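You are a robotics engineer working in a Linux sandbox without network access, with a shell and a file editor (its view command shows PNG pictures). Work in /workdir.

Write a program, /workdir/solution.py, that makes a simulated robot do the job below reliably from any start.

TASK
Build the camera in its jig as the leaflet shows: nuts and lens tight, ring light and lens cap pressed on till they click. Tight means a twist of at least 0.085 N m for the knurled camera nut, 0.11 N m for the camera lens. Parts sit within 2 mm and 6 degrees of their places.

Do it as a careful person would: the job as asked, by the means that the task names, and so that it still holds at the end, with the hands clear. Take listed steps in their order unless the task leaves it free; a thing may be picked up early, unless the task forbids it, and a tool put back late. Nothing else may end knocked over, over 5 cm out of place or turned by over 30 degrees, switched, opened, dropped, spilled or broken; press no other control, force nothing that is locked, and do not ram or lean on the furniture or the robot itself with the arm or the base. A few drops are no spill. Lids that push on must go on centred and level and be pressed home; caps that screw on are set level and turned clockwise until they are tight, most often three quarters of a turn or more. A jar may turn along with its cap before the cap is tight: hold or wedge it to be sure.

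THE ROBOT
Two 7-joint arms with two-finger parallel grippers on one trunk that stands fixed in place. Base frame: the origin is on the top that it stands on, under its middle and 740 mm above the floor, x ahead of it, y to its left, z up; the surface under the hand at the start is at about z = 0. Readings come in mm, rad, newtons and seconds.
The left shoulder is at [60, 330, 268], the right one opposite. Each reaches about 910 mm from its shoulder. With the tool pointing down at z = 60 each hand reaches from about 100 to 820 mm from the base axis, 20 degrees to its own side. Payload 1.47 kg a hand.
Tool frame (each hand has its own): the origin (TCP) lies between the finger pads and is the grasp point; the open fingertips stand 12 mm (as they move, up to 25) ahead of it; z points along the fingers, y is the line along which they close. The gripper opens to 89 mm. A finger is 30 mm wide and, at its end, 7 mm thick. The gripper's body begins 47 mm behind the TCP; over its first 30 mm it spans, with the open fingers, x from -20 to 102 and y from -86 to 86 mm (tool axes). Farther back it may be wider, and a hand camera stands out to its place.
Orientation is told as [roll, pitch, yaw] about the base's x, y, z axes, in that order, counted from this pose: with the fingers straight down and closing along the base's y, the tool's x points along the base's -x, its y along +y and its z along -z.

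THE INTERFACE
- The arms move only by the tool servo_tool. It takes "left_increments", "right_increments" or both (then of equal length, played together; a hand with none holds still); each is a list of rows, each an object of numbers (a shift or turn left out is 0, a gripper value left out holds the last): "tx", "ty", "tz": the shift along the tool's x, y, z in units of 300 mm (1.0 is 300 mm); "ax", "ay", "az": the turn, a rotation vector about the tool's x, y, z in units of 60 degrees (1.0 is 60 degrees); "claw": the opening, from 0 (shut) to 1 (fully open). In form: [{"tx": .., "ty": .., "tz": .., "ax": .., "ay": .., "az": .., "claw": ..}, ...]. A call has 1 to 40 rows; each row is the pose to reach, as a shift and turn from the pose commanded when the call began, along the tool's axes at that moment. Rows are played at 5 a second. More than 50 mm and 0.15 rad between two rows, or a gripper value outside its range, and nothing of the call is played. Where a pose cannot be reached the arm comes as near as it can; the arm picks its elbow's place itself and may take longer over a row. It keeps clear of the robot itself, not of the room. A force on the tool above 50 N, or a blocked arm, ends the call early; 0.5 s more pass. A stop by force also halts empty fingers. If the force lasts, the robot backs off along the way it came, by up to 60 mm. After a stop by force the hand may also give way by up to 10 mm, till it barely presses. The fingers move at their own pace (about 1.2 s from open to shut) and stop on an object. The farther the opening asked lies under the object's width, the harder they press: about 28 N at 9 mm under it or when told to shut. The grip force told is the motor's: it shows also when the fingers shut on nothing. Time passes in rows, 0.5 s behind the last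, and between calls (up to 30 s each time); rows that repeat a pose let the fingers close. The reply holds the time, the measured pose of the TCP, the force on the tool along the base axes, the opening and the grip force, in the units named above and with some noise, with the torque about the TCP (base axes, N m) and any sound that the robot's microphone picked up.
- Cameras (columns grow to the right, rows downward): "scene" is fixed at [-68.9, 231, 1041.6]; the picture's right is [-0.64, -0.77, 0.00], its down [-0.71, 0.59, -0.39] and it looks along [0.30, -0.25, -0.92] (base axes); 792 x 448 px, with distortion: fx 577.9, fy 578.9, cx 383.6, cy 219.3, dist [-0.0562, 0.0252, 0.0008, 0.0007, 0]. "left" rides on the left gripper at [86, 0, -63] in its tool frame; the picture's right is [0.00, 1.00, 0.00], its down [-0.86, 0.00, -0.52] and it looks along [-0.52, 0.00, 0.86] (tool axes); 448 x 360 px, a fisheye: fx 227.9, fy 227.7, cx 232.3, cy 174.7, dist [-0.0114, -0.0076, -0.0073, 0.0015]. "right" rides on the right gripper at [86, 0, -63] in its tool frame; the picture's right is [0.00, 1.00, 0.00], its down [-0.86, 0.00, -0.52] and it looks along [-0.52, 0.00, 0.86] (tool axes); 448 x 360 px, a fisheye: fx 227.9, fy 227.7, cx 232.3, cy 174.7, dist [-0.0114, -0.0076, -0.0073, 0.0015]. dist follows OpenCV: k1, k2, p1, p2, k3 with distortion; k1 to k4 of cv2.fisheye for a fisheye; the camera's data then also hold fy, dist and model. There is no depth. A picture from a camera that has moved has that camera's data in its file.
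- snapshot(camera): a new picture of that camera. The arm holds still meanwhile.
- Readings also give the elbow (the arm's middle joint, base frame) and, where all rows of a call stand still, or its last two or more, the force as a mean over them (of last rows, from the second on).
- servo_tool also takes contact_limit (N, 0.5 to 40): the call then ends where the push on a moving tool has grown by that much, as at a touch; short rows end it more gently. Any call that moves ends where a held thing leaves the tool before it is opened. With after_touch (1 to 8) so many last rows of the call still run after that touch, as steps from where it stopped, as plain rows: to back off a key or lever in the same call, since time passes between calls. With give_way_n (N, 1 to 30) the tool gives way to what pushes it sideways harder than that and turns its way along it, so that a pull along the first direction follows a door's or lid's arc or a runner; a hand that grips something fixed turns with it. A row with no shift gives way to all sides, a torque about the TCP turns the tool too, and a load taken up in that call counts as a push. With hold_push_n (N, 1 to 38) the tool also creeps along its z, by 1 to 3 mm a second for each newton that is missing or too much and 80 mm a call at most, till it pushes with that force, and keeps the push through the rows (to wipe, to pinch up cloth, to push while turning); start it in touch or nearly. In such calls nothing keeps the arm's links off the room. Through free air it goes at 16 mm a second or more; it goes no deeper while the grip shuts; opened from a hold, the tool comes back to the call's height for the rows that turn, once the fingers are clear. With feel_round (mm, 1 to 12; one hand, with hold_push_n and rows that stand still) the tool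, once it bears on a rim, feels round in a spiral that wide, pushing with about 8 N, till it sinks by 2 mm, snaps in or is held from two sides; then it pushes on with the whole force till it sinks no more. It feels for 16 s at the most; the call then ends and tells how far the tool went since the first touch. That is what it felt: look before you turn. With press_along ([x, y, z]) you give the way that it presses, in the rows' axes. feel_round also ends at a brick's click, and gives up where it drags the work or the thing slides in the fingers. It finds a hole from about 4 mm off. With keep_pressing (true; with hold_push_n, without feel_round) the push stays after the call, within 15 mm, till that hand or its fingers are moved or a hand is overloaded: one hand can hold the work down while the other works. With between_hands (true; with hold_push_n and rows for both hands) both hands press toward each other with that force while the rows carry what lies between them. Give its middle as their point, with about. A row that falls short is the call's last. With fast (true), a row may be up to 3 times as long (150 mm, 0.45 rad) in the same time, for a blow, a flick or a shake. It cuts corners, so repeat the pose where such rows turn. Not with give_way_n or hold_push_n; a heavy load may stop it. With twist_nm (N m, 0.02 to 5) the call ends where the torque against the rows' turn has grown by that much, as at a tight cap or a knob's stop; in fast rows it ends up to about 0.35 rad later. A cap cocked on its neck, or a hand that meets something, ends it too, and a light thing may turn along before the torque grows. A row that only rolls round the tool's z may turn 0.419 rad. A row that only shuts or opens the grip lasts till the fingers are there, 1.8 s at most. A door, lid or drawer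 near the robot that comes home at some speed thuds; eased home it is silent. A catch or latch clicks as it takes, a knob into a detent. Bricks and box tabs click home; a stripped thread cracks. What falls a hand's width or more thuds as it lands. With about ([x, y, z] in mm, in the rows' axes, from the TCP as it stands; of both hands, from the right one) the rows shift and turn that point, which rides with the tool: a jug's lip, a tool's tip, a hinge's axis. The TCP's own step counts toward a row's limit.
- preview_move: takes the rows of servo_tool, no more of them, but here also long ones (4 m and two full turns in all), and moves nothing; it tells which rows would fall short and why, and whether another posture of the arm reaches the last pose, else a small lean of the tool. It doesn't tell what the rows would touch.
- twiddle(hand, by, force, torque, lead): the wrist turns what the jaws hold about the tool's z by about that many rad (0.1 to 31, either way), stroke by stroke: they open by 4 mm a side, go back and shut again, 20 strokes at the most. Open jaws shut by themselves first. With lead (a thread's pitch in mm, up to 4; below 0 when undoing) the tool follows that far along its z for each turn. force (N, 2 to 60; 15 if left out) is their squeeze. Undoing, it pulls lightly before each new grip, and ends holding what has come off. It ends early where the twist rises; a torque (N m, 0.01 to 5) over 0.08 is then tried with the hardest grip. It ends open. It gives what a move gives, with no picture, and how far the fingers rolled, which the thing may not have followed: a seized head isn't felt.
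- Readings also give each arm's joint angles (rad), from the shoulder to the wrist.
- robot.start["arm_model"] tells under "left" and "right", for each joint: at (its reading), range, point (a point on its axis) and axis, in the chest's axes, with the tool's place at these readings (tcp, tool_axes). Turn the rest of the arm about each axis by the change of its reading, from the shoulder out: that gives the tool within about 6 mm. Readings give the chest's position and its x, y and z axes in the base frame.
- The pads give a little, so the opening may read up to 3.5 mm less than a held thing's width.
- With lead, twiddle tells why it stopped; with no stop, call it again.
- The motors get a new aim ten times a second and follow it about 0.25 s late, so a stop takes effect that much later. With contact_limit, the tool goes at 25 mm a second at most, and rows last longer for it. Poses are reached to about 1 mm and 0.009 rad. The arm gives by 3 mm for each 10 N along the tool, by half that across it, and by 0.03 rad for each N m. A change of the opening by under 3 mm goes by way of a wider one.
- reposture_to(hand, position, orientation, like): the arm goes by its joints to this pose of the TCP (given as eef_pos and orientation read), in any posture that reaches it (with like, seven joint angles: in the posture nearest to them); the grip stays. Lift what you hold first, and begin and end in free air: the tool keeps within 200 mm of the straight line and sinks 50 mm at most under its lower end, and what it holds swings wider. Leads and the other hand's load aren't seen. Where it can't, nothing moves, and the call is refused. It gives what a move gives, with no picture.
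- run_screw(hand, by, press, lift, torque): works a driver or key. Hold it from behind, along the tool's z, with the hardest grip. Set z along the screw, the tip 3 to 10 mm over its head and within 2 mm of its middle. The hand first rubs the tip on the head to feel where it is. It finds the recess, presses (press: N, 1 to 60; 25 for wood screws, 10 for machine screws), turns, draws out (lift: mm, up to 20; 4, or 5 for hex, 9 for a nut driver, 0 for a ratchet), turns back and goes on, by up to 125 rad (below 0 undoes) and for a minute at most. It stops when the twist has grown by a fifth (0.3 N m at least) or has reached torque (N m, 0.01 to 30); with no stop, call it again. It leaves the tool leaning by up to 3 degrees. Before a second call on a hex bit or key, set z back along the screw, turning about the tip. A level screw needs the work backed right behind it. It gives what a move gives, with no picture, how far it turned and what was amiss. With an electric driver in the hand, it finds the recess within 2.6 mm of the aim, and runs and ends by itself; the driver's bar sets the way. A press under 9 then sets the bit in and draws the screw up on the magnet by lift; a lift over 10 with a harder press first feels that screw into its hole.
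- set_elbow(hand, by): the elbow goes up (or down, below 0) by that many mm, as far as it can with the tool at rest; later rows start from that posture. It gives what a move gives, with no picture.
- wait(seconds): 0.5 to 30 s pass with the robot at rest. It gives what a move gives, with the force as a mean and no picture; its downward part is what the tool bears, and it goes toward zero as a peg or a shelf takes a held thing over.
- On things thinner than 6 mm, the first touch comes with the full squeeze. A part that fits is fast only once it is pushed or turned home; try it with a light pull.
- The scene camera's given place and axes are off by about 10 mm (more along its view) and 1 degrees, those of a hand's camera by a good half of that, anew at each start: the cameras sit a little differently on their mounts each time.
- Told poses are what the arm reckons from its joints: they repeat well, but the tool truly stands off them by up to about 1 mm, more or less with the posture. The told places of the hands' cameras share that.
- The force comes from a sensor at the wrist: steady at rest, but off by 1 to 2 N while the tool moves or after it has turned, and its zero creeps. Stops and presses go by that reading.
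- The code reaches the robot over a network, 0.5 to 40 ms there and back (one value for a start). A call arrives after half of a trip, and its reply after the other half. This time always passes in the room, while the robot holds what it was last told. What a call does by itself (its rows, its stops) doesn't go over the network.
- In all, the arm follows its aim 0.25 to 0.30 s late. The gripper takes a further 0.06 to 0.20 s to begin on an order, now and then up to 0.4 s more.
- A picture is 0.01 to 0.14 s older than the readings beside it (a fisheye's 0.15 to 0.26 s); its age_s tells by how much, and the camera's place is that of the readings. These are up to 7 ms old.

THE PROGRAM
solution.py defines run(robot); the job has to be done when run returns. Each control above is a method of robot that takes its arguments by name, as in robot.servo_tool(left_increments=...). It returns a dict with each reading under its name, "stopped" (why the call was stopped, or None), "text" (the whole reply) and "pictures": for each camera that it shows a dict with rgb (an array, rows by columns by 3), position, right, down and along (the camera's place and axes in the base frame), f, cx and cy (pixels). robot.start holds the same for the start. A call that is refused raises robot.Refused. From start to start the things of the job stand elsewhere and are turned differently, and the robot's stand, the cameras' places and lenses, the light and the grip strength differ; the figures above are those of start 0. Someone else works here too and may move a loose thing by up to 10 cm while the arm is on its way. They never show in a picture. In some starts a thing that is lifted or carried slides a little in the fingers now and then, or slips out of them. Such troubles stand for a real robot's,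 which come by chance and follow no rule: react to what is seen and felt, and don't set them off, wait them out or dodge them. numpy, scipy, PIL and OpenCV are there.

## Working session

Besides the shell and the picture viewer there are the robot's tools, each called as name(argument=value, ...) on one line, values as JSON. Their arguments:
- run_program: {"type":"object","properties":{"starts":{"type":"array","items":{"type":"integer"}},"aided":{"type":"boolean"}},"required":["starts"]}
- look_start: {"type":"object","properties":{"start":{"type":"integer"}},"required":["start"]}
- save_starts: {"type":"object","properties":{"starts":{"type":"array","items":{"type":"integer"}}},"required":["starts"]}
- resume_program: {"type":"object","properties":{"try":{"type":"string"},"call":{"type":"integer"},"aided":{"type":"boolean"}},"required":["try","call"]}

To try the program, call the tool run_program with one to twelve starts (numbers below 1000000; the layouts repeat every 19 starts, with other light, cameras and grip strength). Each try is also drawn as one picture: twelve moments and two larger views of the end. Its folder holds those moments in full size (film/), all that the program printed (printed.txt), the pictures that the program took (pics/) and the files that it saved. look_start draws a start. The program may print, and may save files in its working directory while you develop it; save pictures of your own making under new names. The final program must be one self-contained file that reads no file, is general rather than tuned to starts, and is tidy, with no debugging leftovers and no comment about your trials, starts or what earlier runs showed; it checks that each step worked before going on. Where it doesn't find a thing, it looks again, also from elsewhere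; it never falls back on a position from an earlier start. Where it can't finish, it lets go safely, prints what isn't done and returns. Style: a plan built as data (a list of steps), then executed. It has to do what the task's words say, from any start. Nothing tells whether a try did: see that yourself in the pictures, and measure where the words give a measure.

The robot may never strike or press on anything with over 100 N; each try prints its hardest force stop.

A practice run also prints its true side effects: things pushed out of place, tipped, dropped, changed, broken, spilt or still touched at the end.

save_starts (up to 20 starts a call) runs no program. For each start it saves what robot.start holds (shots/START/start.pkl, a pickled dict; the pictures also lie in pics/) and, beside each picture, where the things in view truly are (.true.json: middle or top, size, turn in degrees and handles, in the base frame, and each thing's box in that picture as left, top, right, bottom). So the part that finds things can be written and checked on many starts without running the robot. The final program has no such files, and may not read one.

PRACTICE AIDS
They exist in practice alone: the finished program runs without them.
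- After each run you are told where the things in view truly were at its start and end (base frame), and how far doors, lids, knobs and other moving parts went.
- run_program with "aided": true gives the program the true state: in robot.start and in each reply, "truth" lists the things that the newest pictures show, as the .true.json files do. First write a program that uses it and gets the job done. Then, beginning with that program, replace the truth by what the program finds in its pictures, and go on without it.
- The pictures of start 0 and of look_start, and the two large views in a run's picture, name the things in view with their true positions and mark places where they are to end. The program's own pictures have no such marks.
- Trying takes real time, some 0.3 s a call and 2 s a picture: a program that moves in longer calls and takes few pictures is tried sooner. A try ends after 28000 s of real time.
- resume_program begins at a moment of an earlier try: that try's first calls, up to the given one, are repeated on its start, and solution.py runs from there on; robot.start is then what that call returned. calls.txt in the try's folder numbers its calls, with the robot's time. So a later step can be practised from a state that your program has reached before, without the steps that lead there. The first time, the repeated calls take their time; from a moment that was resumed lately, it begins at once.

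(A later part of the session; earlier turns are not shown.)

run_program(starts=[50,51,52,53,54,55,56,57,58,59,60,61], aided=true)

```text
start 50: the program ran to its end; ended at 2544 s after 1282 calls; force stops 0; side effects: none; picture: runs/029_start50/film.png
truly, at the start (base frame, mm): power board middle [425.0, 251.0, 21.0], turned -88.0 degrees; board spacer middle [272.0, 63.0, 8.0], turned -83.0 degrees; board spacer middle [191.0, 157.0, 8.0], turned 58.0 degrees; sensor board middle [428.0, 163.0, 18.0], turned -88.0 degrees; camera shell middle [352.0, 204.0, 22.0], turned -88.0 degrees; front plate middle [318.0, -148.0, 14.0], turned -178.0 degrees; infrared filter middle [404.0, -230.0, 11.0], turned 162.0 degrees; knurled camera nut middle [208.0, -303.0, 8.0], turned -62.0 degrees; knurled camera nut middle [207.0, -179.0, 8.0], turned 46.0 degrees; camera lens middle [546.0, -284.0, 25.0], turned 143.0 degrees; ring light middle [456.0, -382.0, 6.0], turned -89.0 degrees; lens cap middle [246.0, -13.0, 6.0], turned 179.0 degrees; camera leaflet middle [617.0, -5.0, 133.0], turned -87.0 degrees; camera board tray middle [364.0, 204.0, 8.0], turned -88.0 degrees; camera back middle [355.0, -20.0, 47.0], turned -90.0 degrees; camera jig middle [355.0, -20.0, 11.0], turned -90.0 degrees
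truly, at the end (base frame, mm): camera shell middle [354.0, -20.0, 45.0], turned -90.0 degrees; front plate middle [355.0, -20.0, 68.0], turned -90.0 degrees; knurled camera nut middle [335.0, 0.0, 75.0], turned -107.0 degrees; knurled camera nut middle [373.0, -38.0, 75.0], turned -7.0 degrees; camera lens middle [355.0, -20.0, 93.0], turned 23.0 degrees; ring light middle [355.0, -20.0, 100.0], turned -142.0 degrees; lens cap middle [355.0, -20.0, 116.0], turned 138.0 degrees; yellow plug middle [315.0, -489.0, 7.0], turned 0.0 degrees; yellow plug middle [275.0, -489.0, 7.0], turned 0.0 degrees; white lead middle [295.0, 537.0, 2.0]; blue plug middle [240.0, -489.0, 7.0], turned 0.0 degrees; red lead middle [370.0, 537.0, 2.0]; yellow lead middle [295.0, -607.0, 2.0]; green lead middle [220.0, 537.0, 2.0]; blue plug middle [200.0, -489.0, 7.0], turned 0.0 degrees; white plug middle [315.0, 419.0, 7.0], turned -180.0 degrees
Trying again: the left arm was stopped: injected drop.
Trying again: the right arm was stopped: injected drop.
Trying again: the left arm was stopped: injected drop.
Trying again: the left arm was stopped: injected drop.
Trying again: the left arm was stopped: injected drop.
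Trying again: the shell slid in the fingers.
Trying again: the right arm was stopped: injected drop.
Trying again: the right arm was stopped: injected drop.
Trying again: the nut slid in the fingers.
Trying again: the right arm was stopped: injected drop.
Trying again: the right arm was stopped: injected drop.
Trying again: the right arm was stopped: injected drop.
Trying again: the right arm was stopped: stopped in row 12 (right hand): the held thing left the tool; the commanded pose is now the measured one.
Trying again: the right arm was stopped: injected drop.
Trying again: no way was found to take the ring light.
Trying again: the right arm was stopped: injected drop.
The camera is built.

start 51: the program ran to its end; ended at 1076 s after 546 calls; force stops 0; side effects: none; picture: runs/029_start51/film.png
truly, at the start (base frame, mm): power board middle [402.0, 224.0, 21.0], turned -87.0 degrees; board spacer middle [395.0, 70.0, 6.0], turned -176.0 degrees; board spacer middle [438.0, 1.0, 8.0], turned -172.0 degrees; sensor board middle [407.0, 137.0, 18.0], turned -87.0 degrees; camera shell middle [276.0, 319.0, 17.0], turned 62.0 degrees; front plate middle [364.0, -345.0, 7.0], turned -179.0 degrees; infrared filter middle [311.0, -243.0, 11.0], turned -143.0 degrees; knurled camera nut middle [497.0, -291.0, 8.0], turned 140.0 degrees; knurled camera nut middle [448.0, -266.0, 13.0], turned 24.0 degrees; camera lens middle [166.0, -208.0, 25.0], turned -101.0 degrees; ring light middle [243.0, -60.0, 6.0], turned 5.0 degrees; lens cap middle [244.0, -365.0, 6.0], turned 13.0 degrees; camera optics tray middle [356.0, -222.0, 8.0], turned -90.0 degrees; camera leaflet middle [630.0, -107.0, 133.0], turned -90.0 degrees; camera back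 middle [355.0, -20.0, 47.0], turned -90.0 degrees; camera jig middle [355.0, -20.0, 11.0], turned -90.0 degrees
truly, at the end (base frame, mm): power board middle [361.0, 79.0, 6.0], turned 106.0 degrees; board spacer middle [395.0, 70.0, 6.0], turned -176.0 degrees; board spacer middle [438.0, 1.0, 8.0], turned -172.0 degrees; sensor board middle [407.0, 137.0, 18.0], turned -87.0 degrees; camera shell middle [276.0, 319.0, 17.0], turned 62.0 degrees; front plate middle [364.0, -345.0, 7.0], turned -179.0 degrees; infrared filter middle [311.0, -243.0, 11.0], turned -143.0 degrees; knurled camera nut middle [497.0, -291.0, 8.0], turned 140.0 degrees; knurled camera nut middle [448.0, -266.0, 13.0], turned 24.0 degrees; camera lens middle [166.0, -208.0, 25.0], turned -101.0 degrees; ring light middle [243.0, -60.0, 6.0], turned 5.0 degrees; lens cap middle [244.0, -365.0, 6.0], turned 13.0 degrees; yellow plug middle [315.0, -489.0, 7.0], turned 0.0 degrees; white lead middle [295.0, 537.0, 2.0]; yellow plug middle [275.0, -489.0, 7.0], turned 0.0 degrees; blue plug middle [240.0, -489.0, 7.0], turned 0.0 degrees
Trying again: the left arm was stopped: injected drop.
Trying again: no way was found to take the power board.
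Trying again: no way was found to take the power board.
Trying again: no way was found to take the power board.
Trying again: no way was found to take the power board.
Trying again: no way was found to take the power board.
Trying again: no way was found to take the power board.
Trying again: no way was found to take the power board.
Trying again: no way was found to take the power board.
Stopped: the power board is not where it was last seen. Not done: power board, spacer, spacer, sensor board, shell, front plate, nut, nut, infrared filter, lens, ring light, lens cap.

start 52: the program ran to its end; ended at 1720 s after 743 calls; force stops 0; side effects: none; picture: runs/029_start52/film.png
truly, at the start (base frame, mm): power board middle [417.0, 129.0, 21.0], turned -90.0 degrees; board spacer middle [459.0, 206.0, 8.0], turned 166.0 degrees; board spacer middle [383.0, 223.0, 8.0], turned -125.0 degrees; sensor board middle [417.0, 41.0, 18.0], turned -90.0 degrees; camera shell middle [343.0, 85.0, 22.0], turned -90.0 degrees; front plate middle [409.0, -466.0, 7.0], turned -46.0 degrees; infrared filter middle [256.0, -181.0, 6.0], turned 19.0 degrees; knurled camera nut middle [401.0, -253.0, 13.0], turned -155.0 degrees; knurled camera nut middle [460.0, -100.0, 8.0], turned 108.0 degrees; camera lens middle [396.0, -330.0, 30.0], turned 35.0 degrees; ring light middle [252.0, -484.0, 6.0], turned 19.0 degrees; lens cap middle [332.0, -433.0, 6.0], turned 104.0 degrees; camera board tray middle [355.0, 85.0, 8.0], turned -90.0 degrees; camera optics tray middle [355.0, -325.0, 8.0], turned -90.0 degrees; camera back middle [355.0, -120.0, 47.0], turned -90.0 degrees; camera jig middle [355.0, -120.0, 11.0], turned -90.0 degrees
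truly, at the end (base frame, mm): power board middle [354.0, -120.0, 41.0], turned -90.0 degrees; board spacer middle [373.0, -139.0, 45.0], turned 175.0 degrees; board spacer middle [335.0, -101.0, 45.0], turned 125.0 degrees; sensor board middle [328.0, -31.0, 7.0], turned 90.0 degrees; camera shell middle [343.0, 85.0, 22.0], turned -90.0 degrees; front plate middle [409.0, -466.0, 7.0], turned -46.0 degrees; infrared filter middle [256.0, -181.0, 6.0], turned 19.0 degrees; knurled camera nut middle [401.0, -253.0, 13.0], turned -155.0 degrees; knurled camera nut middle [460.0, -100.0, 8.0], turned 108.0 degrees; camera lens middle [396.0, -330.0, 30.0], turned 35.0 degrees; ring light middle [252.0, -484.0, 6.0], turned 19.0 degrees; lens cap middle [332.0, -433.0, 6.0], turned 104.0 degrees; yellow plug middle [315.0, -589.0, 7.0], turned 0.0 degrees; yellow plug middle [275.0, -589.0, 7.0], turned 0.0 degrees; blue plug middle [240.0, -589.0, 7.0], turned 0.0 degrees; white lead middle [295.0, 437.0, 2.0]
Trying again: the left arm was stopped: injected drop.
Trying again: the left arm was stopped: injected drop.
Trying again: the left arm was stopped: injected drop.
Trying again: the right arm was stopped: injected drop.
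Trying again: the left arm was stopped: stopped in row 12 (left hand): the held thing left the tool; the commanded pose is now the measured one.
Trying again: the fingers did not close on the sensor board.
Trying again: no way was found to take the sensor board.
Trying again: no way was found to take the sensor board.
Trying again: no way was found to take the sensor board.
Trying again: no way was found to take the sensor board.
Trying again: no way was found to take the sensor board.
Trying again: no way was found to take the sensor board.
Stopped: no way was found to take the sensor board. Not done: sensor board, shell, front plate, nut, nut, infrared filter, lens, ring light, lens cap.

start 53: the program ran to its end; ended at 3203 s after 1597 calls; force stops 0; side effects: rig yellow lead b was pushed out of place; picture: runs/029_start53/film.png
truly, at the start (base frame, mm): power board middle [356.0, 163.0, 21.0], turned -87.0 degrees; board spacer middle [294.0, 259.0, 8.0], turned 33.0 degrees; board spacer middle [362.0, 259.0, 8.0], turned 149.0 degrees; sensor board middle [360.0, 76.0, 18.0], turned -87.0 degrees; camera shell middle [287.0, 128.0, 22.0], turned -174.0 degrees; front plate middle [170.0, -67.0, 7.0], turned -31.0 degrees; infrared filter middle [125.0, -188.0, 6.0], turned -175.0 degrees; knurled camera nut middle [300.0, -336.0, 13.0], turned 19.0 degrees; knurled camera nut middle [291.0, -162.0, 8.0], turned -96.0 degrees; camera lens middle [222.0, -425.0, 25.0], turned 112.0 degrees; ring light middle [450.0, -386.0, 6.0], turned -141.0 degrees; lens cap middle [405.0, -267.0, 11.0], turned 171.0 degrees; camera leaflet middle [571.0, -19.0, 133.0], turned -89.0 degrees; camera optics tray middle [311.0, -282.0, 8.0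], turned -86.0 degrees; camera back middle [305.0, -70.0, 47.0], turned -90.0 degrees; camera board tray middle [296.0, 116.0, 8.0], turned -87.0 degrees
truly, at the end (base frame, mm): sensor board middle [305.0, -71.0, 56.0], turned -89.0 degrees; camera shell middle [305.0, -71.0, 45.0], turned 180.0 degrees; front plate middle [305.0, -71.0, 68.0], turned -90.0 degrees; infrared filter middle [125.0, -188.0, 6.0], turned -175.0 degrees; knurled camera nut middle [324.0, -89.0, 75.0], turned 40.0 degrees; knurled camera nut middle [320.0, -148.0, 7.0], turned 22.0 degrees; camera lens middle [222.0, -425.0, 25.0], turned 112.0 degrees; ring light middle [450.0, -386.0, 6.0], turned -141.0 degrees; lens cap middle [405.0, -267.0, 11.0], turned 171.0 degrees; yellow lead middle [300.0, -584.0, 4.0]; red lead middle [320.0, 487.0, 2.0]; yellow plug middle [231.0, -527.0, 7.0], turned 26.0 degrees; white lead middle [245.0, 487.0, 2.0]; yellow plug middle [196.0, -511.0, 7.0], turned 35.0 degrees; blue plug middle [190.0, -540.0, 7.0], turned 2.0 degrees; green lead middle [170.0, 487.0, 2.0]
Trying again: the left arm was stopped: injected drop.
Trying again: the left arm was stopped: injected drop.
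Trying again: the left arm was stopped: injected drop.
Trying again: no way was found to take the spacer.
Trying again: no way was found to take the spacer.
Trying again: the left arm was stopped: injected drop.
Trying again: the left arm was stopped: injected drop.
Trying again: the right arm was stopped: injected drop.
Trying again: the left arm was stopped: injected drop.
Trying again: no way was found to take the nut.
Trying again: no way was found to take the nut.
Trying again: no way was found to take the nut.
Trying again: no way was found to take the nut.
Trying again: the nut is not where it was last seen.
Trying again: the fingers met something on their way to the nut.
Trying again: the nut is not where it was last seen.
Trying again: no way was found to take the nut.
Trying again: no way was found to take the nut.
Trying again: no way was found to take the nut.
Trying again: no way was found to take the nut.
Trying again: the nut is not where it was last seen.
Trying again: the nut was not found.
Trying again: the nut was not found.
Stopped: the nut is not where it was last seen. Not done: nut, infrared filter, lens, ring light, lens cap.

start 54: the program ran to its end; ended at 2732 s after 1380 calls; force stops 0; side effects: none; picture: runs/029_start54/film.png
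truly, at the start (base frame, mm): power board middle [367.0, 279.0, 21.0], turned -90.0 degrees; board spacer middle [246.0, 316.0, 13.0], turned 81.0 degrees; board spacer middle [290.0, 158.0, 13.0], turned 157.0 degrees; sensor board middle [367.0, 191.0, 18.0], turned -90.0 degrees; camera shell middle [117.0, 213.0, 17.0], turned 18.0 degrees; front plate middle [162.0, 7.0, 7.0], turned -7.0 degrees; infrared filter middle [411.0, -333.0, 6.0], turned 144.0 degrees; knurled camera nut middle [284.0, -158.0, 13.0], turned -150.0 degrees; knurled camera nut middle [220.0, -218.0, 13.0], turned 163.0 degrees; camera lens middle [133.0, -234.0, 25.0], turned -129.0 degrees; ring light middle [133.0, 108.0, 6.0], turned 29.0 degrees; lens cap middle [483.0, -201.0, 6.0], turned 166.0 degrees; camera leaflet middle [555.0, 55.0, 133.0], turned -89.0 degrees; camera back middle [305.0, 30.0, 47.0], turned -90.0 degrees; camera board tray middle [305.0, 235.0, 8.0], turned -90.0 degrees; camera optics tray middle [294.0, -172.0, 8.0], turned -92.0 degrees
truly, at the end (base frame, mm): camera shell middle [305.0, 29.0, 45.0], turned -180.0 degrees; front plate middle [306.0, 29.0, 68.0], turned -90.0 degrees; knurled camera nut middle [324.0, 11.0, 75.0], turned 68.0 degrees; knurled camera nut middle [286.0, 49.0, 75.0], turned 108.0 degrees; camera lens middle [306.0, 29.0, 93.0], turned -177.0 degrees; ring light middle [306.0, 29.0, 100.0], turned -41.0 degrees; lens cap middle [306.0, 29.0, 117.0], turned -53.0 degrees; red plug middle [300.0, 469.0, 7.0], turned -180.0 degrees; red plug middle [340.0, 469.0, 7.0], turned -180.0 degrees; red lead middle [320.0, 587.0, 2.0]; white plug middle [265.0, 469.0, 7.0], turned -180.0 degrees; yellow lead middle [245.0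, -557.0, 2.0]; white lead middle [245.0, 587.0, 2.0]; white plug middle [225.0, 469.0, 7.0], turned -180.0 degrees; yellow plug middle [265.0, -439.0, 7.0], turned 0.0 degrees; yellow plug middle [225.0, -439.0, 7.0], turned 0.0 degrees
Trying again: the left arm was stopped: injected drop.
Trying again: the left arm was stopped: injected drop.
Trying again: the left arm was stopped: injected drop.
Trying again: the left arm was stopped: injected drop.
Trying again: no way was found to take the sensor board.
Trying again: the left arm was stopped: injected drop.
Trying again: the right arm was stopped: injected drop.
Trying again: the right arm was stopped: injected drop.
Trying again: the right arm was stopped: injected drop.
Trying again: the right arm was stopped: injected drop.
Trying again: the right arm was stopped: injected drop.
Trying again: the left arm was stopped: injected drop.
Trying again: the left arm was stopped: injected drop.
Trying again: no way was found to take the lens cap.
Trying again: the lens cap is not where it was last seen.
The camera is built.

start 55: the program ran to its end; ended at 2019 s after 1064 calls; force stops 0; side effects: none; picture: runs/029_start55/film.png
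truly, at the start (base frame, mm): power board middle [409.0, 239.0, 21.0], turned -92.0 degrees; board spacer middle [502.0, 212.0, 8.0], turned 105.0 degrees; board spacer middle [321.0, 263.0, 13.0], turned 80.0 degrees; sensor board middle [407.0, 151.0, 18.0], turned -92.0 degrees; camera shell middle [239.0, -77.0, 17.0], turned 81.0 degrees; front plate middle [392.0, -316.0, 16.0], turned 102.0 degrees; infrared filter middle [197.0, -195.0, 6.0], turned 40.0 degrees; knurled camera nut middle [368.0, -118.0, 8.0], turned -177.0 degrees; knurled camera nut middle [255.0, 77.0, 8.0], turned 158.0 degrees; camera lens middle [145.0, -244.0, 25.0], turned 128.0 degrees; ring light middle [280.0, -285.0, 11.0], turned -30.0 degrees; lens cap middle [459.0, -43.0, 6.0], turned -129.0 degrees; camera optics tray middle [355.0, -225.0, 8.0], turned -90.0 degrees; camera back middle [355.0, -20.0, 47.0], turned -90.0 degrees; camera board tray middle [346.0, 197.0, 8.0], turned -92.0 degrees; camera jig middle [355.0, -20.0, 11.0], turned -90.0 degrees
truly, at the end (base frame, mm): camera shell middle [356.0, -19.0, 45.0], turned 90.0 degrees; front plate middle [356.0, -19.0, 68.0], turned 90.0 degrees; infrared filter middle [356.0, -19.0, 77.0], turned 169.0 degrees; knurled camera nut middle [374.0, -38.0, 75.0], turned -142.0 degrees; knurled camera nut middle [336.0, -1.0, 75.0], turned 110.0 degrees; camera lens middle [356.0, -19.0, 93.0], turned 142.0 degrees; ring light middle [356.0, -19.0, 100.0], turned 19.0 degrees; lens cap middle [356.0, -19.0, 117.0], turned -134.0 degrees; yellow plug middle [315.0, -489.0, 7.0], turned 0.0 degrees; yellow plug middle [275.0, -489.0, 7.0], turned 0.0 degrees; white lead middle [295.0, 537.0, 2.0]; blue plug middle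 [240.0, -489.0, 7.0], turned 0.0 degrees; red lead middle [370.0, 537.0, 2.0]; yellow lead middle [295.0, -607.0, 2.0]; green lead middle [220.0, 537.0, 2.0]; blue plug middle [200.0, -489.0, 7.0], turned 0.0 degrees
Trying again: the left arm was stopped: injected drop.
Trying again: the left arm was stopped: injected drop.
Trying again: the left arm was stopped: injected drop.
Trying again: the left arm was stopped: injected drop.
Trying again: the right arm was stopped: injected drop.
Trying again: the right arm was stopped: injected drop.
Trying again: the left arm was stopped: injected drop.
Trying again: the left arm was stopped: injected drop.
Trying again: the nut slid in the fingers.
Trying again: the nut slid in the fingers.
Trying again: the left arm was stopped: injected drop.
Trying again: the right arm was stopped: injected drop.
Trying again: the right arm was stopped: injected drop.
Trying again: the right arm was stopped: injected drop.
The camera is built.

start 56: the program ran to its end; ended at 1914 s after 840 calls; force stops 0; side effects: none; picture: runs/029_start56/film.png
truly, at the start (base frame, mm): power board middle [367.0, 279.0, 21.0], turned -90.0 degrees; board spacer middle [174.0, 342.0, 8.0], turned -24.0 degrees; board spacer middle [156.0, 84.0, 8.0], turned 65.0 degrees; sensor board middle [367.0, 191.0, 18.0], turned -90.0 degrees; camera shell middle [250.0, 179.0, 22.0], turned -180.0 degrees; front plate middle [142.0, -156.0, 7.0], turned 60.0 degrees; infrared filter middle [317.0, -322.0, 6.0], turned -97.0 degrees; knurled camera nut middle [187.0, 20.0, 8.0], turned 112.0 degrees; knurled camera nut middle [386.0, -74.0, 8.0], turned 114.0 degrees; camera lens middle [321.0, -114.0, 30.0], turned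 -6.0 degrees; ring light middle [480.0, -270.0, 6.0], turned 7.0 degrees; lens cap middle [172.0, -332.0, 6.0], turned -133.0 degrees; camera optics tray middle [305.0, -175.0, 8.0], turned -90.0 degrees; camera leaflet middle [570.0, 24.0, 133.0], turned -86.0 degrees; camera back middle [305.0, 30.0, 47.0], turned -90.0 degrees; camera board tray middle [305.0, 235.0, 8.0], turned -90.0 degrees
truly, at the end (base frame, mm): sensor board middle [305.0, 29.0, 56.0], turned -90.0 degrees; camera shell middle [305.0, 30.0, 45.0], turned 180.0 degrees; front plate middle [304.0, 30.0, 68.0], turned 90.0 degrees; infrared filter middle [317.0, -322.0, 6.0], turned -97.0 degrees; knurled camera nut middle [324.0, 11.0, 75.0], turned 129.0 degrees; knurled camera nut middle [286.0, 48.0, 75.0], turned -119.0 degrees; camera lens middle [321.0, -114.0, 30.0], turned -6.0 degrees; ring light middle [480.0, -270.0, 6.0], turned 7.0 degrees; lens cap middle [172.0, -332.0, 6.0], turned -133.0 degrees; red plug middle [300.0, 469.0, 7.0], turned -180.0 degrees; red lead middle [320.0, 587.0, 2.0]; red plug middle [340.0, 469.0, 7.0], turned -180.0 degrees; white plug middle [265.0, 469.0, 7.0], turned -180.0 degrees; yellow lead middle [245.0, -557.0, 2.0]; white lead middle [245.0, 587.0, 2.0]; yellow plug middle [265.0, -439.0, 7.0], turned 0.0 degrees
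Trying again: the left arm was stopped: injected drop.
Trying again: the left arm was stopped: injected drop.
Trying again: the left arm was stopped: injected drop.
Trying again: the left arm was stopped: injected drop.
Trying again: the left arm was stopped: injected drop.
Trying again: the left arm was stopped: injected drop.
Trying again: the right arm was stopped: injected drop.
Trying again: the right arm was stopped: injected drop.
Trying again: the left arm was stopped: stopped in row 3 (left hand): the held thing left the tool; the commanded pose is now the measured one.
Trying again: the nut turns without getting tight.
Stopped: the nut turns without getting tight. Not done: nut, infrared filter, lens, ring light, lens cap.

start 57: the program ran to its end; ended at 2570 s after 1194 calls; force stops 0; side effects: none; picture: runs/029_start57/film.png
truly, at the start (base frame, mm): power board middle [417.0, 329.0, 21.0], turned -90.0 degrees; board spacer middle [263.0, 153.0, 8.0], turned -112.0 degrees; board spacer middle [443.0, 153.0, 8.0], turned 68.0 degrees; sensor board middle [417.0, 241.0, 18.0], turned -90.0 degrees; camera shell middle [200.0, 292.0, 17.0], turned 155.0 degrees; front plate middle [509.0, -200.0, 11.0], turned -110.0 degrees; infrared filter middle [251.0, 8.0, 6.0], turned -23.0 degrees; knurled camera nut middle [235.0, 52.0, 8.0], turned -19.0 degrees; knurled camera nut middle [148.0, 53.0, 8.0], turned -35.0 degrees; camera lens middle [124.0, -180.0, 25.0], turned -4.0 degrees; ring light middle [203.0, -65.0, 6.0], turned 6.0 degrees; lens cap middle [453.0, 65.0, 6.0], turned -8.0 degrees; camera leaflet middle [609.0, 109.0, 133.0], turned -94.0 degrees; camera optics tray middle [365.0, -136.0, 8.0], turned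 -92.0 degrees; red plug middle [390.0, 519.0, 7.0], turned -180.0 degrees; red plug middle [350.0, 519.0, 7.0], turned 180.0 degrees
truly, at the end (base frame, mm): sensor board middle [354.0, 79.0, 56.0], turned -90.0 degrees; camera shell middle [354.0, 80.0, 45.0], turned -90.0 degrees; front plate middle [355.0, 80.0, 68.0], turned -90.0 degrees; infrared filter middle [251.0, 8.0, 6.0], turned -23.0 degrees; knurled camera nut middle [335.0, 99.0, 75.0], turned -143.0 degrees; knurled camera nut middle [374.0, 61.0, 75.0], turned -69.0 degrees; camera lens middle [124.0, -180.0, 25.0], turned -4.0 degrees; ring light middle [203.0, -65.0, 6.0], turned 6.0 degrees; lens cap middle [453.0, 65.0, 6.0], turned -8.0 degrees; white plug middle [315.0, 519.0, 7.0], turned -180.0 degrees; white plug middle [275.0, 519.0, 7.0], turned 180.0 degrees; red plug middle [350.0, 519.0, 7.0], turned 180.0 degrees; yellow lead middle [295.0, -507.0, 2.0]; green plug middle [240.0, 519.0, 7.0], turned -180.0 degrees; red plug middle [390.0, 519.0, 7.0], turned -180.0 degrees; blue lead middle [220.0, -507.0, 2.0]
Trying again: the left arm was stopped: injected drop.
Trying again: no way was found to take the power board.
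Trying again: the left arm was stopped: injected drop.
Trying again: the left arm was stopped: injected drop.
Trying again: the left arm was stopped: injected drop.
Trying again: the fingers did not close on the sensor board.
Trying again: the left arm was stopped: injected drop.
Trying again: the right arm was stopped: injected drop.
Trying again: the left arm was stopped: injected drop.
Trying again: no way was found to take the nut.
Trying again: the left arm was stopped: injected drop.
Trying again: the fingers met something on their way to the nut.
Trying again: the nut turns without getting tight.
Trying again: the nut turns without getting tight.
Stopped: the nut turns without getting tight. Not done: nut, infrared filter, lens, ring light, lens cap.

start 58: the program ran to its end; ended at 1828 s after 978 calls; force stops 0; side effects: none; picture: runs/029_start58/film.png
truly, at the start (base frame, mm): power board middle [379.0, 278.0, 21.0], turned -92.0 degrees; board spacer middle [256.0, 372.0, 8.0], turned 113.0 degrees; board spacer middle [51.0, 226.0, 8.0], turned 96.0 degrees; sensor board middle [376.0, 190.0, 18.0], turned -92.0 degrees; camera shell middle [303.0, 237.0, 22.0], turned -92.0 degrees; front plate middle [299.0, 155.0, 15.0], turned 156.0 degrees; infrared filter middle [321.0, -316.0, 6.0], turned -52.0 degrees; knurled camera nut middle [407.0, -4.0, 8.0], turned 4.0 degrees; knurled camera nut middle [386.0, -74.0, 8.0], turned 99.0 degrees; camera lens middle [228.0, -117.0, 30.0], turned -7.0 degrees; ring light middle [372.0, -221.0, 11.0], turned -97.0 degrees; lens cap middle [314.0, -120.0, 11.0], turned -133.0 degrees; camera optics tray middle [305.0, -175.0, 8.0], turned -90.0 degrees; camera back middle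 [305.0, 30.0, 47.0], turned -90.0 degrees; camera board tray middle [315.0, 236.0, 8.0], turned -92.0 degrees; camera leaflet middle [578.0, 51.0, 133.0], turned -89.0 degrees
truly, at the end (base frame, mm): power board middle [305.0, 31.0, 41.0], turned -90.0 degrees; board spacer middle [287.0, 49.0, 45.0], turned -9.0 degrees; board spacer middle [325.0, 11.0, 45.0], turned 137.0 degrees; sensor board middle [346.0, 120.0, 3.0], turned -92.0 degrees; camera shell middle [303.0, 238.0, 22.0], turned -92.0 degrees; front plate middle [299.0, 156.0, 15.0], turned 156.0 degrees; infrared filter middle [321.0, -316.0, 6.0], turned -52.0 degrees; knurled camera nut middle [407.0, -4.0, 8.0], turned 4.0 degrees; knurled camera nut middle [386.0, -74.0, 8.0], turned 99.0 degrees; camera lens middle [228.0, -117.0, 30.0], turned -7.0 degrees; ring light middle [372.0, -221.0, 11.0], turned -97.0 degrees; lens cap middle [314.0, -120.0, 11.0], turned -133.0 degrees; red plug middle [300.0, 469.0, 7.0], turned -180.0 degrees; red plug middle [340.0, 469.0, 7.0], turned -180.0 degrees; red lead middle [320.0, 587.0, 2.0]; white plug middle [265.0, 469.0, 7.0], turned -180.0 degrees
Trying again: the left arm was stopped: injected drop.
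Trying again: the left arm was stopped: injected drop.
Trying again: the left arm was stopped: injected drop.
Trying again: the left arm was stopped: injected drop.
Trying again: the fingers did not close on the sensor board.
Trying again: no way was found to take the sensor board.
Trying again: no way was found to take the sensor board.
Trying again: no way was found to take the sensor board.
Trying again: no way was found to take the sensor board.
Trying again: the sensor board is not where it was last seen.
Trying again: the sensor board was not found.
Trying again: the sensor board is not where it was last seen.
Stopped: the sensor board was not found. Not done: sensor board, shell, front plate, nut, nut, infrared filter, lens, ring light, lens cap.

start 59: the program did not end by itself; ended at 21726 s after 17338 calls; force stops 0; side effects: none; picture: runs/029_start59/film.png
truly, at the start (base frame, mm): power board middle [417.0, 329.0, 21.0], turned -90.0 degrees; board spacer middle [327.0, 212.0, 13.0], turned 73.0 degrees; board spacer middle [271.0, 71.0, 8.0], turned 104.0 degrees; sensor board middle [417.0, 241.0, 18.0], turned -90.0 degrees; camera shell middle [192.0, 316.0, 17.0], turned -68.0 degrees; front plate middle [378.0, -66.0, 18.0], turned -116.0 degrees; infrared filter middle [440.0, -280.0, 6.0], turned 18.0 degrees; knurled camera nut middle [197.0, -87.0, 8.0], turned -50.0 degrees; knurled camera nut middle [471.0, 158.0, 8.0], turned 142.0 degrees; camera lens middle [247.0, 5.0, 25.0], turned -115.0 degrees; ring light middle [196.0, 108.0, 6.0], turned 18.0 degrees; lens cap middle [69.0, -146.0, 6.0], turned 176.0 degrees; camera optics tray middle [355.0, -125.0, 8.0], turned -90.0 degrees; camera back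 middle [355.0, 80.0, 47.0], turned -90.0 degrees; camera jig middle [355.0, 80.0, 11.0], turned -90.0 degrees; camera board tray middle [355.0, 285.0, 8.0], turned -90.0 degrees
truly, at the end (base frame, mm): camera shell middle [354.0, 79.0, 45.0], turned 0.0 degrees; front plate middle [355.0, 79.0, 69.0], turned 90.0 degrees; infrared filter middle [440.0, -280.0, 6.0], turned 18.0 degrees; knurled camera nut middle [197.0, -87.0, 8.0], turned -50.0 degrees; knurled camera nut middle [374.0, 61.0, 76.0], turned -78.0 degrees; camera lens middle [247.0, 5.0, 25.0], turned -115.0 degrees; ring light middle [196.0, 108.0, 6.0], turned 18.0 degrees; lens cap middle [69.0, -146.0, 6.0], turned 176.0 degrees; camera back middle [355.0, 80.0, 47.0], turned -90.0 degrees; camera jig middle [355.0, 80.0, 11.0], turned -90.0 degrees; camera optics tray middle [355.0, -125.0, 8.0], turned -90.0 degrees; camera board tray middle [355.0, 285.0, 8.0], turned -90.0 degrees; camera leaflet middle [634.0, 155.0, 133.0], turned -90.0 degrees; yellow lead middle [295.0, -507.0, 2.0]; blue lead middle [220.0, -507.0, 2.0]; yellow plug middle [315.0, -389.0, 7.0], turned 0.0 degrees
Trying again: the left arm was stopped: injected drop.
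Trying again: the left arm was stopped: injected drop.
Trying again: the left arm was stopped: injected drop.
Trying again: the left arm was stopped: injected drop.
Trying again: the left arm was stopped: injected drop.
Trying again: the left arm was stopped: injected drop.
Trying again: the fingers met something on their way to the front plate.
Trying again: the left arm was stopped: injected drop.

start 60: the program ran to its end; ended at 2057 s after 943 calls; force stops 0; side effects: none; picture: runs/029_start60/film.png
truly, at the start (base frame, mm): power board middle [317.0, 229.0, 21.0], turned -90.0 degrees; board spacer middle [368.0, 317.0, 8.0], turned 106.0 degrees; board spacer middle [379.0, -47.0, 8.0], turned -36.0 degrees; sensor board middle [317.0, 141.0, 18.0], turned -90.0 degrees; camera shell middle [243.0, 185.0, 22.0], turned -90.0 degrees; front plate middle [171.0, -319.0, 15.0], turned -176.0 degrees; infrared filter middle [218.0, -196.0, 11.0], turned -13.0 degrees; knurled camera nut middle [76.0, -32.0, 8.0], turned -13.0 degrees; knurled camera nut middle [42.0, -253.0, 8.0], turned 13.0 degrees; camera lens middle [121.0, -183.0, 25.0], turned 91.0 degrees; ring light middle [360.0, -398.0, 6.0], turned -38.0 degrees; lens cap middle [235.0, -394.0, 6.0], turned 125.0 degrees; camera leaflet middle [520.0, 31.0, 133.0], turned -90.0 degrees; camera back middle [255.0, -20.0, 47.0], turned -90.0 degrees; camera optics tray middle [255.0, -225.0, 8.0], turned -90.0 degrees; camera jig middle [255.0, -20.0, 11.0], turned -90.0 degrees
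truly, at the end (base frame, mm): power board middle [255.0, -19.0, 41.0], turned -90.0 degrees; board spacer middle [275.0, 61.0, 6.0], turned -51.0 degrees; board spacer middle [274.0, -38.0, 45.0], turned -60.0 degrees; sensor board middle [317.0, 141.0, 18.0], turned -90.0 degrees; camera shell middle [243.0, 185.0, 22.0], turned -90.0 degrees; front plate middle [171.0, -319.0, 15.0], turned -176.0 degrees; infrared filter middle [218.0, -196.0, 11.0], turned -13.0 degrees; knurled camera nut middle [76.0, -32.0, 8.0], turned -13.0 degrees; knurled camera nut middle [42.0, -253.0, 8.0], turned 13.0 degrees; camera lens middle [96.0, -98.0, 25.0], turned 89.0 degrees; ring light middle [360.0, -398.0, 6.0], turned -38.0 degrees; lens cap middle [235.0, -394.0, 6.0], turned 125.0 degrees; red lead middle [270.0, 537.0, 2.0]; yellow plug middle [215.0, -489.0, 7.0], turned 0.0 degrees; red plug middle [290.0, 419.0, 7.0], turned -180.0 degrees; white lead middle [195.0, 537.0, 2.0]
Trying again: the left arm was stopped: injected drop.
Trying again: no way was found to take the power board.
Trying again: the fingers did not close on the power board.
Trying again: the right arm was stopped: injected drop.
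Trying again: reposture_to was refused: it found no way there; nothing moved.
Trying again: the left arm was stopped: injected drop.
Trying again: no way was found to take the spacer.
Trying again: no way was found to take the spacer.
Trying again: no way was found to take the spacer.
Trying again: the spacer is not where it was last seen.
Trying again: the spacer is not where it was last seen.
Trying again: no way was found to take the spacer.
Trying again: the spacer is not where it was last seen.
Stopped: the spacer is not where it was last seen. Not done: spacer, sensor board, shell, front plate, nut, nut, infrared filter, lens, ring light, lens cap.

start 61: the program ran to its end; ended at 2696 s after 1549 calls; force stops 1, the hardest at 50 N; side effects: none; picture: runs/029_start61/film.png
truly, at the start (base frame, mm): power board middle [428.0, 241.0, 21.0], turned -91.0 degrees; board spacer middle [256.0, 79.0, 8.0], turned -32.0 degrees; board spacer middle [274.0, -83.0, 8.0], turned 115.0 degrees; sensor board middle [425.0, 153.0, 18.0], turned -91.0 degrees; camera shell middle [193.0, 213.0, 17.0], turned -167.0 degrees; front plate middle [460.0, -303.0, 16.0], turned -23.0 degrees; infrared filter middle [204.0, 31.0, 6.0], turned -154.0 degrees; knurled camera nut middle [169.0, -48.0, 8.0], turned 105.0 degrees; knurled camera nut middle [268.0, -358.0, 8.0], turned -149.0 degrees; camera lens middle [343.0, -357.0, 25.0], turned -44.0 degrees; ring light middle [139.0, -216.0, 6.0], turned 107.0 degrees; lens cap middle [449.0, -93.0, 6.0], turned -129.0 degrees; camera optics tray middle [355.0, -225.0, 8.0], turned -90.0 degrees; camera board tray middle [365.0, 199.0, 8.0], turned -91.0 degrees; camera back middle [355.0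, -20.0, 47.0], turned -90.0 degrees; camera leaflet middle [629.0, 18.0, 133.0], turned -88.0 degrees
truly, at the end (base frame, mm): power board middle [355.0, -20.0, 41.0], turned -91.0 degrees; board spacer middle [336.0, -2.0, 45.0], turned -121.0 degrees; board spacer middle [374.0, -39.0, 45.0], turned -161.0 degrees; sensor board middle [356.0, -20.0, 56.0], turned -90.0 degrees; camera shell middle [229.0, -19.0, 29.0], turned -102.0 degrees; front plate middle [460.0, -303.0, 16.0], turned -23.0 degrees; infrared filter middle [204.0, 31.0, 6.0], turned -154.0 degrees; knurled camera nut middle [164.0, -46.0, 8.0], turned 106.0 degrees; knurled camera nut middle [268.0, -358.0, 8.0], turned -149.0 degrees; camera lens middle [343.0, -357.0, 25.0], turned -44.0 degrees; ring light middle [139.0, -216.0, 6.0], turned 107.0 degrees; lens cap middle [449.0, -93.0, 6.0], turned -129.0 degrees; yellow plug middle [315.0, -489.0, 7.0], turned 0.0 degrees; yellow plug middle [275.0, -489.0, 7.0], turned 0.0 degrees; white lead middle [295.0, 537.0, 2.0]; blue plug middle [240.0, -489.0, 7.0], turned 0.0 degrees
Trying again: the left arm was stopped: injected drop.
Trying again: the right arm was stopped: injected drop.
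Trying again: the left arm was stopped: injected drop.
Trying again: the right arm was stopped: stopped in row 1 (right hand): the force on the tool passed its limit at 50 N (the readings are from after the stop); the commanded pose is now the measured one.
Trying again: the fingers met something on their way to the spacer.
Trying again: the fingers met something on their way to the spacer.
Trying again: the left arm was stopped: injected drop.
Trying again: the right arm was stopped: injected drop.
Trying again: the shell is not where it was last seen.
Trying again: the shell was not found.
Trying again: the shell was not found.
Trying again: the shell was not found.
Trying again: the shell was not found.
Trying again: the shell was not found.
Trying again: the shell was not found.
Trying again: the shell was not found.
Stopped: the shell was not found. Not done: shell, front plate, nut, nut, infrared filter, lens, ring light, lens cap.
```

```bash
cd /workdir/dev
for s in 59 56 57; do echo == $s; f=../runs/029_start$s/trace.txt; n=$(grep -n ">screw" $f | tail -1 | cut -d: -f1); [ $s = 56 ] && n=$(grep -n ">screw" $f | sed -n 2p | cut -d: -f1); [ $s = 57 ] && n=$(grep -n ">screw" $f | sed -n 2p | cut -d: -f1); head -$n $f | grep "<measure\|<insert\|INJECTED\|left the tool" | tail -4 | cut -c1-210; tail -n +$n $f | grep "twidd\|screw" | head -9 | sed 's/{[^}]*}//' | cut -c1-330; done; echo == 55; grep twidd ../runs/029_start55/trace.txt | head -6 | sed 's/{[^}]*}//' | cut -c1-330
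```

```text
== 59
[649 1043s]  <measure (nut@[ 487.69  140.15    4.05   40.85 -101.63 -101.63] lean90 true[483.0, 145.0, 7.0]/90 err[-0.  0. -3.] True) 1s
[673 1079s]  <measure (nut@[ 356.37  237.57    5.27   -0.      0.   -120.  ] lean0 true[357.0, 237.0, 13.0]/180 err[-1.  1. -0.] True) 1s
[685 1096s]  <measure_build [-0.84  1.32  0.83  0.    0.   -0.25] 
[693 1105s] <insert [-0.84  1.32  0.83  0.    0.   -0.25] 
[695 1109s] >screw  left <nut(19, -19)> [373.17  61.02  68.82   0.     0.    -0.18]
[701 1118s]  .twidd l 0  [373.1  61.3 108.2] [0.   0.   2.43] F [ 0.4 -0.2  0. ] gap 0.0 22.7 fingers rolled: 0.0 | strokes: 0 | stopped: the jaws are shut, and hold nothing
[704 1122s]  .twidd l 0  [373.2  61.2 108.1] [-0.   -0.    2.43] F [ 0.  -0.3 -0.5] gap 0.0 22.7 fingers rolled: 0.0 | strokes: 0 | stopped: the jaws are shut, and hold nothing
[708 1127s]  .twidd l 0  [373.2  60.9 108. ] [0.   0.   2.43] F [ 0.4 -0.3 -0.2] gap 0.0 22.6 fingers rolled: 0.0 | strokes: 0 | stopped: the jaws are shut, and hold nothing
[711 1131s]  .twidd l 0  [373.1  61.1 109. ] [-0.   -0.    2.43] F [ 0.2 -0.4 -0.2] gap 0.0 23.3 fingers rolled: 0.0 | strokes: 0 | stopped: the jaws are shut, and hold nothing
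[714 1135s]  .twidd l 0  [373.3  61.2 107.9] [0.   0.   2.44] F [ 0.2 -0.1 -0.4] gap 0.0 22.7 fingers rolled: 0.0 | strokes: 0 | stopped: the jaws are shut, and hold nothing
[717 1139s]  .twidd l 0  [373.2  61.3 108.8] [0.   0.   2.43] F [-0.1 -0.2 -0.2] gap 0.0 22.7 fingers rolled: 0.0 | strokes: 0 | stopped: the jaws are shut, and hold nothing
[722 1145s]  .twidd l 0  [373.5  60.7 108.5] [0.   0.   2.43] F [ 0.2 -0.5 -0.3] gap 0.0 22.8 fingers rolled: 0.0 | strokes: 0 | stopped: the jaws are shut, and hold nothing
[727 1151s]  .twidd l 0  [373.1  60.9 108.3] [0.   0.   2.44] F [ 0.  -0.3 -0.4] gap 0.0 23.1 fingers rolled: 0.0 | strokes: 0 | stopped: the jaws are shut, and hold nothing
== 56
[683 1229s]  <measure (nut@[212.7  -31.71   2.85  80.66 -47.38 -47.38] lean90 true[205.0, -35.0, 7.0]/90 err[ 1. -0. -4.] True) 1s
[703 1261s]  <measure (nut@[ 155.65   86.5    -0.5     0.      0.   -150.  ] lean0 true[156.0, 87.0, 8.0]/180 err[-0. -0. -1.] True) 1s
[715 1278s]  <measure_build [-0.76 -0.63  0.    0.    0.    0.07] 
[723 1288s] <insert [-0.76 -0.63  0.    0.    0.    0.07] 
[725 1291s] >screw  left <nut(-19, 19)> [285.14  48.89  68.     0.     0.     0.1 ]
[732 1319s]  .twidd l 0  [286.7  50.1 108.1] [ 0.01 -0.01  2.6 ] F [ 0.1  0.  -0.1] gap 0.0 19.2 fingers rolled: 2.793 | strokes: 2 | stopped: the grip shut on nothing
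[735 1324s]  .twidd l 0  [285.4  48.6 107.4] [-0.    0.    2.25] F [0.2 0.1 0.2] gap 0.0 19.4 fingers rolled: 0.0 | strokes: 0 | stopped: the jaws are shut, and hold nothing
[740 1330s]  .twidd l 0  [285.1  48.6 107.4] [-0.    0.    2.25] F [-0.1  0.   0.5] gap 0.0 19.4 fingers rolled: 0.0 | strokes: 0 | stopped: the jaws are shut, and hold nothing
[743 1334s]  .twidd l 0  [285.2  48.7 107.4] [0.01 0.   2.25] F [0.2 0.1 0.1] gap 0.0 19.2 fingers rolled: 0.0 | strokes: 0 | stopped: the jaws are shut, and hold nothing
[750 1359s]  .twidd l 0  [285.6  48.3 107.6] [-0.   0.   2.6] F [ 0.2 -0.1 -0.1] gap 0.0 19.7 fingers rolled: 2.793 | strokes: 2 | stopped: the grip shut on nothing
[753 1394s]  .twidd l 0  [284.   49.1 107.5] [0.   0.01 2.4 ] F [ 0.2 -0.1 -0.2] gap 0.0 19.6 fingers rolled: 2.827 | strokes: 3 | stopped: the grip shut on nothing
[756 1420s]  .twidd l 0  [285.   49.2 107.5] [0.   0.   2.43] F [ 0.2 -0.2 -0.2] gap 12.9 0.1 fingers rolled: 2.827 | strokes: 4 | stopped: it turns too hard, or the strokes slip, at about 0.05 N m
[759 1425s]  .twidd l 0  [285.2  48.6 107.5] [-0.    0.    2.24] F [-0.1 -0.2 -0.1] gap 0.0 19.7 fingers rolled: 0.0 | strokes: 0 | stopped: the grip shut on nothing
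== 57
[979 1794s]  <measure (nut@[321.16 235.73   8.34  29.57 110.41 110.41] lean90 true[325.0, 243.0, 12.0]/90 err[-0. -1. -4.] True) 
[1004 1832s]  <measure (nut@[332.68 315.16   3.9   -0.     0.   -90.  ] lean0 true[333.0, 315.0, 13.0]/180 err[-0.  0. -2.] True) 
[1015 1847s]  <measure_build [-0.01 -0.71  0.15 -0.    0.    0.14] 
[1023 1856s] <insert [-0.01 -0.71  0.15 -0.    0.    0.14] 
[1025 1860s] >screw  left <nut(-19, 19)> [335.82  99.    68.15  -0.     0.    -0.  ]
[1031 1870s]  .twidd l 0  [336.1  98.7 107.1] [0.   0.   2.45] F [-0.3  0.3 -0.1] gap 0.0 18.7 fingers rolled: 0.0 | strokes: 0 | stopped: the grip shut on nothing
[1034 1874s]  .twidd l 0  [336.1  98.6 107.1] [0.   0.   2.45] F [-0.5  0.3  0.1] gap 0.0 18.6 fingers rolled: 0.0 | strokes: 0 | stopped: the jaws are shut, and hold nothing
[1041 1882s]  .twidd l 0  [335.7  99.4 107.4] [0.   0.   2.45] F [-0.3 -0.2  0. ] gap 0.0 18.3 fingers rolled: 0.0 | strokes: 0 | stopped: the jaws are shut, and hold nothing
[1044 1886s]  .twidd l 0  [336.   98.7 107.6] [ 0.   -0.    2.44] F [ 0.1  0.1 -0.1] gap 0.0 18.9 fingers rolled: 0.0 | strokes: 0 | stopped: the jaws are shut, and hold nothing
[1047 1890s]  .twidd l 0  [336.   98.7 107.6] [ 0.   -0.    2.44] F [-0.4  0.  -0.1] gap 0.0 18.7 fingers rolled: 0.0 | strokes: 0 | stopped: the jaws are shut, and hold nothing
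[1050 1894s]  .twidd l 0  [336.   98.7 107.6] [-0.   -0.    2.44] F [-0.2  0.  -0.3] gap 0.0 18.0 fingers rolled: 0.0 | strokes: 0 | stopped: the jaws are shut, and hold nothing
[1055 1900s]  .twidd l 0  [336.   98.9 107.4] [ 0.   -0.    2.44] F [-0.4  0.   0. ] gap 0.0 18.7 fingers rolled: 0.0 | strokes: 0 | stopped: the jaws are shut, and hold nothing
[1058 1904s]  .twidd l 0  [336.   98.9 107.4] [ 0.   -0.    2.44] F [-0.2  0.1  0.3] gap 0.0 18.6 fingers rolled: 0.0 | strokes: 0 | stopped: the jaws are shut, and hold nothing
== 55
[552 834s]  .twidd r 0  [374.1 -39.2 106.7] [0.   0.01 1.32] F [ 0.5 -0.9  0.8] gap 21.6 0.0 fingers rolled: 12.008 | strokes: 5
[555 880s]  .twidd r 0  [374.3 -39.2 104.2] [-0.01  0.    1.31] F [ 0.3 -0.8  1.1] gap 21.6 0.1 fingers rolled: 12.008 | strokes: 5
[558 926s]  .twidd r 0  [374.3 -38.4 103.8] [ 0.   -0.    1.31] F [ 0.4 -0.4  1. ] gap 21.9 0.0 fingers rolled: 12.008 | strokes: 5
[561 947s]  .twidd r 0  [373.6 -39.1 102.7] [-0.    0.    1.91] F [0.4 0.1 0.6] gap 21.6 0.2 fingers rolled: 1.466 | strokes: 3 | stopped: the twist at the wrist rose to the torque asked for
[566 966s]  .twidd r 0  [374.6 -39.  103.7] [ 0.   -0.01 -2.86] F [0.3 0.6 0.1] gap 21.6 0.1 fingers rolled: 0.367 | strokes: 2 | stopped: the twist at the wrist rose to the torque asked for
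[746 1336s]  .twidd r 0  [335.7  -0.7 105.5] [0.   0.01 1.44] F [-0.1 -1.1  0.4] gap 21.6 0.0 fingers rolled: 12.008 | strokes: 5
```

```bash
cd /workdir/dev; for s in 51 52 58 60 53; do echo == $s; grep "<find_again\|!pick_up\|<choose (None" ../runs/029_start$s/trace.txt | grep -v "<choose" | tail -n 40 | grep -v "err\[[ 0.-]*\] [0-9]s" | tail -5 | cut -c1-200; done; python3 pk.py 029 board | cut -c1-150 | awk '{ if ($0 ~ /^029/) printf "%s\n", $0; else print }' | grep -c ok; python3 pk.py 029 board | grep FAIL | cut -c1-170
```

```text
== 51
[111 183s]  <find_again power board@[360.64  78.31  11.42 178.2   25.38  -0.  ] lean180 true[361.0, 79.0, 6.0]/180 err[-0. -1. -0.] 2s
[270 492s]  <find_again power board@[360.47  78.64  11.58 178.12  25.93   0.  ] lean180 true[361.0, 79.0, 6.0]/180 err[-1. -0. -0.] 2s
[323 596s]  <find_again power board@[360.66  78.49  11.93 178.15  25.77   0.  ] lean180 true[361.0, 79.0, 6.0]/180 err[-0. -1.  0.] 2s
[378 700s]  <find_again power board@[360.64  78.47  11.61 178.17  25.58  -0.  ] lean180 true[361.0, 79.0, 6.0]/180 err[-0. -1. -0.] 2s
[431 804s]  <find_again power board@[360.71  78.48  11.8  178.16  25.7    0.  ] lean180 true[361.0, 79.0, 6.0]/180 err[-0. -1.  0.] 3s
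== 52
[711 1519s]   <find_again sensor board@[ 349.59 -117.22   61.71  180.     -0.81    0.  ] lean180 true[328.0, -31.0, 7.0]/160 err[ 22. -86.  52.] 121s
[720 1566s]   <find_again sensor board@[ 354.83 -106.7    62.43  127.3  -127.26    0.  ] lean180 true[328.0, -31.0, 7.0]/160 err[ 27. -76.  52.] 119s
[727 1611s]   <find_again sensor board@[ 337.69 -114.76   76.08 -180.      0.61    0.  ] lean180 true[328.0, -31.0, 7.0]/160 err[ 10. -84.  66.] 119s
[736 1658s]   <find_again sensor board@[ 352.28 -106.15   63.28 -127.15  127.41    0.  ] lean180 true[328.0, -31.0, 7.0]/160 err[ 24. -75.  53.] 6s
[742 1682s]   <find_again sensor board@[ 367.57 -107.64   16.91    0.     -0.     90.03] lean0 true[328.0, -31.0, 7.0]/160 err[ 40. -77.  13.] 129s
== 58
[374 557s]  <find_again sensor board@[346.57 120.32   0.1   -0.    -0.    -2.37] lean0 true[346.0, 120.0, 3.0]/0 err[1. 0. 0.] 2s
[427 666s]  <find_again sensor board@[346.67 120.41   0.08   0.    -0.    -2.25] lean0 true[346.0, 120.0, 3.0]/0 err[1. 0. 0.] 19s
[480 790s]  <find_again sensor board@[346.54 120.21   0.46  -0.    -0.    -2.25] lean0 true[346.0, 120.0, 3.0]/0 err[1. 0. 1.] 205s
[535 916s]  <find_again sensor board@[346.51 120.34  -0.1   -0.    -0.    -2.34] lean0 true[346.0, 120.0, 3.0]/0 err[ 1.  0. -0.] 134s
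[841 1524s]   <find_again sensor board@[ 168.83  522.94   -3.16 -178.24   -0.92  -19.66] lean167 true[346.0, 120.0, 3.0]/0 err[-177.  403.   -9.] 94s
== 60
[751 1462s]  <find_again spacer@[ 225.79 -374.24   10.93  -21.96   88.04   21.96] lean90 true[274.0, -38.0, 45.0]/0 err[ -41. -332.  -34.] 26s
[813 1638s]  <find_again spacer@[214.27  35.26  -0.28  -0.    -0.    -0.  ] lean0 true[275.0, 61.0, 6.0]/90 err[-61. -26.   2.] 60s
[867 1764s]  <find_again spacer@[ 272.52 -312.71   10.39 -120.81   12.97  120.81] lean90 true[274.0, -38.0, 45.0]/0 err[  -9. -273.  -35.] 27s
[922 1922s]   <find_again spacer@[ 207.42 -333.15    4.95  -73.54   66.44   73.54] lean90 true[274.0, -38.0, 45.0]/0 err[ -67. -287.  -40.] 36s
[932 1973s]  <find_again spacer@[ 233.92 -365.58   11.15  104.11   37.87 -104.11] lean90 true[274.0, -38.0, 45.0]/0 err[ -46. -333.  -34.] 27s
== 53
[996 2068s]  !pick_up the fingers met something on their way to the nut
[1060 2190s]  <find_again nut@[ 323.91 -153.79    5.79  -87.52   55.35   87.52] lean90 true[320.0, -148.0, 7.0]/90 err[ 1.  1. -1.] 3s
[1112 2282s]  <find_again nut@[ 323.92 -154.1     5.88  -87.3    55.55   87.3 ] lean90 true[320.0, -148.0, 7.0]/90 err[ 1.  1. -1.] 60s
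[1162 2400s]  <find_again nut@[ 323.77 -153.98    5.98  -87.53   55.34   87.53] lean90 true[320.0, -148.0, 7.0]/90 err[ 1.  1. -1.] 60s
[1212 2514s]  <find_again nut@[ 323.71 -154.03    5.64  -86.55   56.21   86.55] lean90 true[320.0, -148.0, 7.0]/90 err[ 1.  1. -1.] 55s
20
  362 sen z60.5 lean180/160 tool70 g[-19.   0.  -6.] | before z66.6 F0 | after z71.4 F7 gap12.1 | FAIL did not 
  399 sen z19.3 lean16/10 tool11 g[ 0.  0. 25.] | before z43.5 F0 | after z43.7 F0 gap44.8 | FAIL did not 
  352 sen z5.5 lean0/11 tool31 g[-0. -5. 29.] | before z34.6 F-0 | after z34.0 F-0 gap0.0 | FAIL did not 
  255 pow z13.0 lean168/21 tool22 g[ -3.   0. -19.] | before z30.9 F-0 | after z31.0 F0 gap43.7 | FAIL did not 
```

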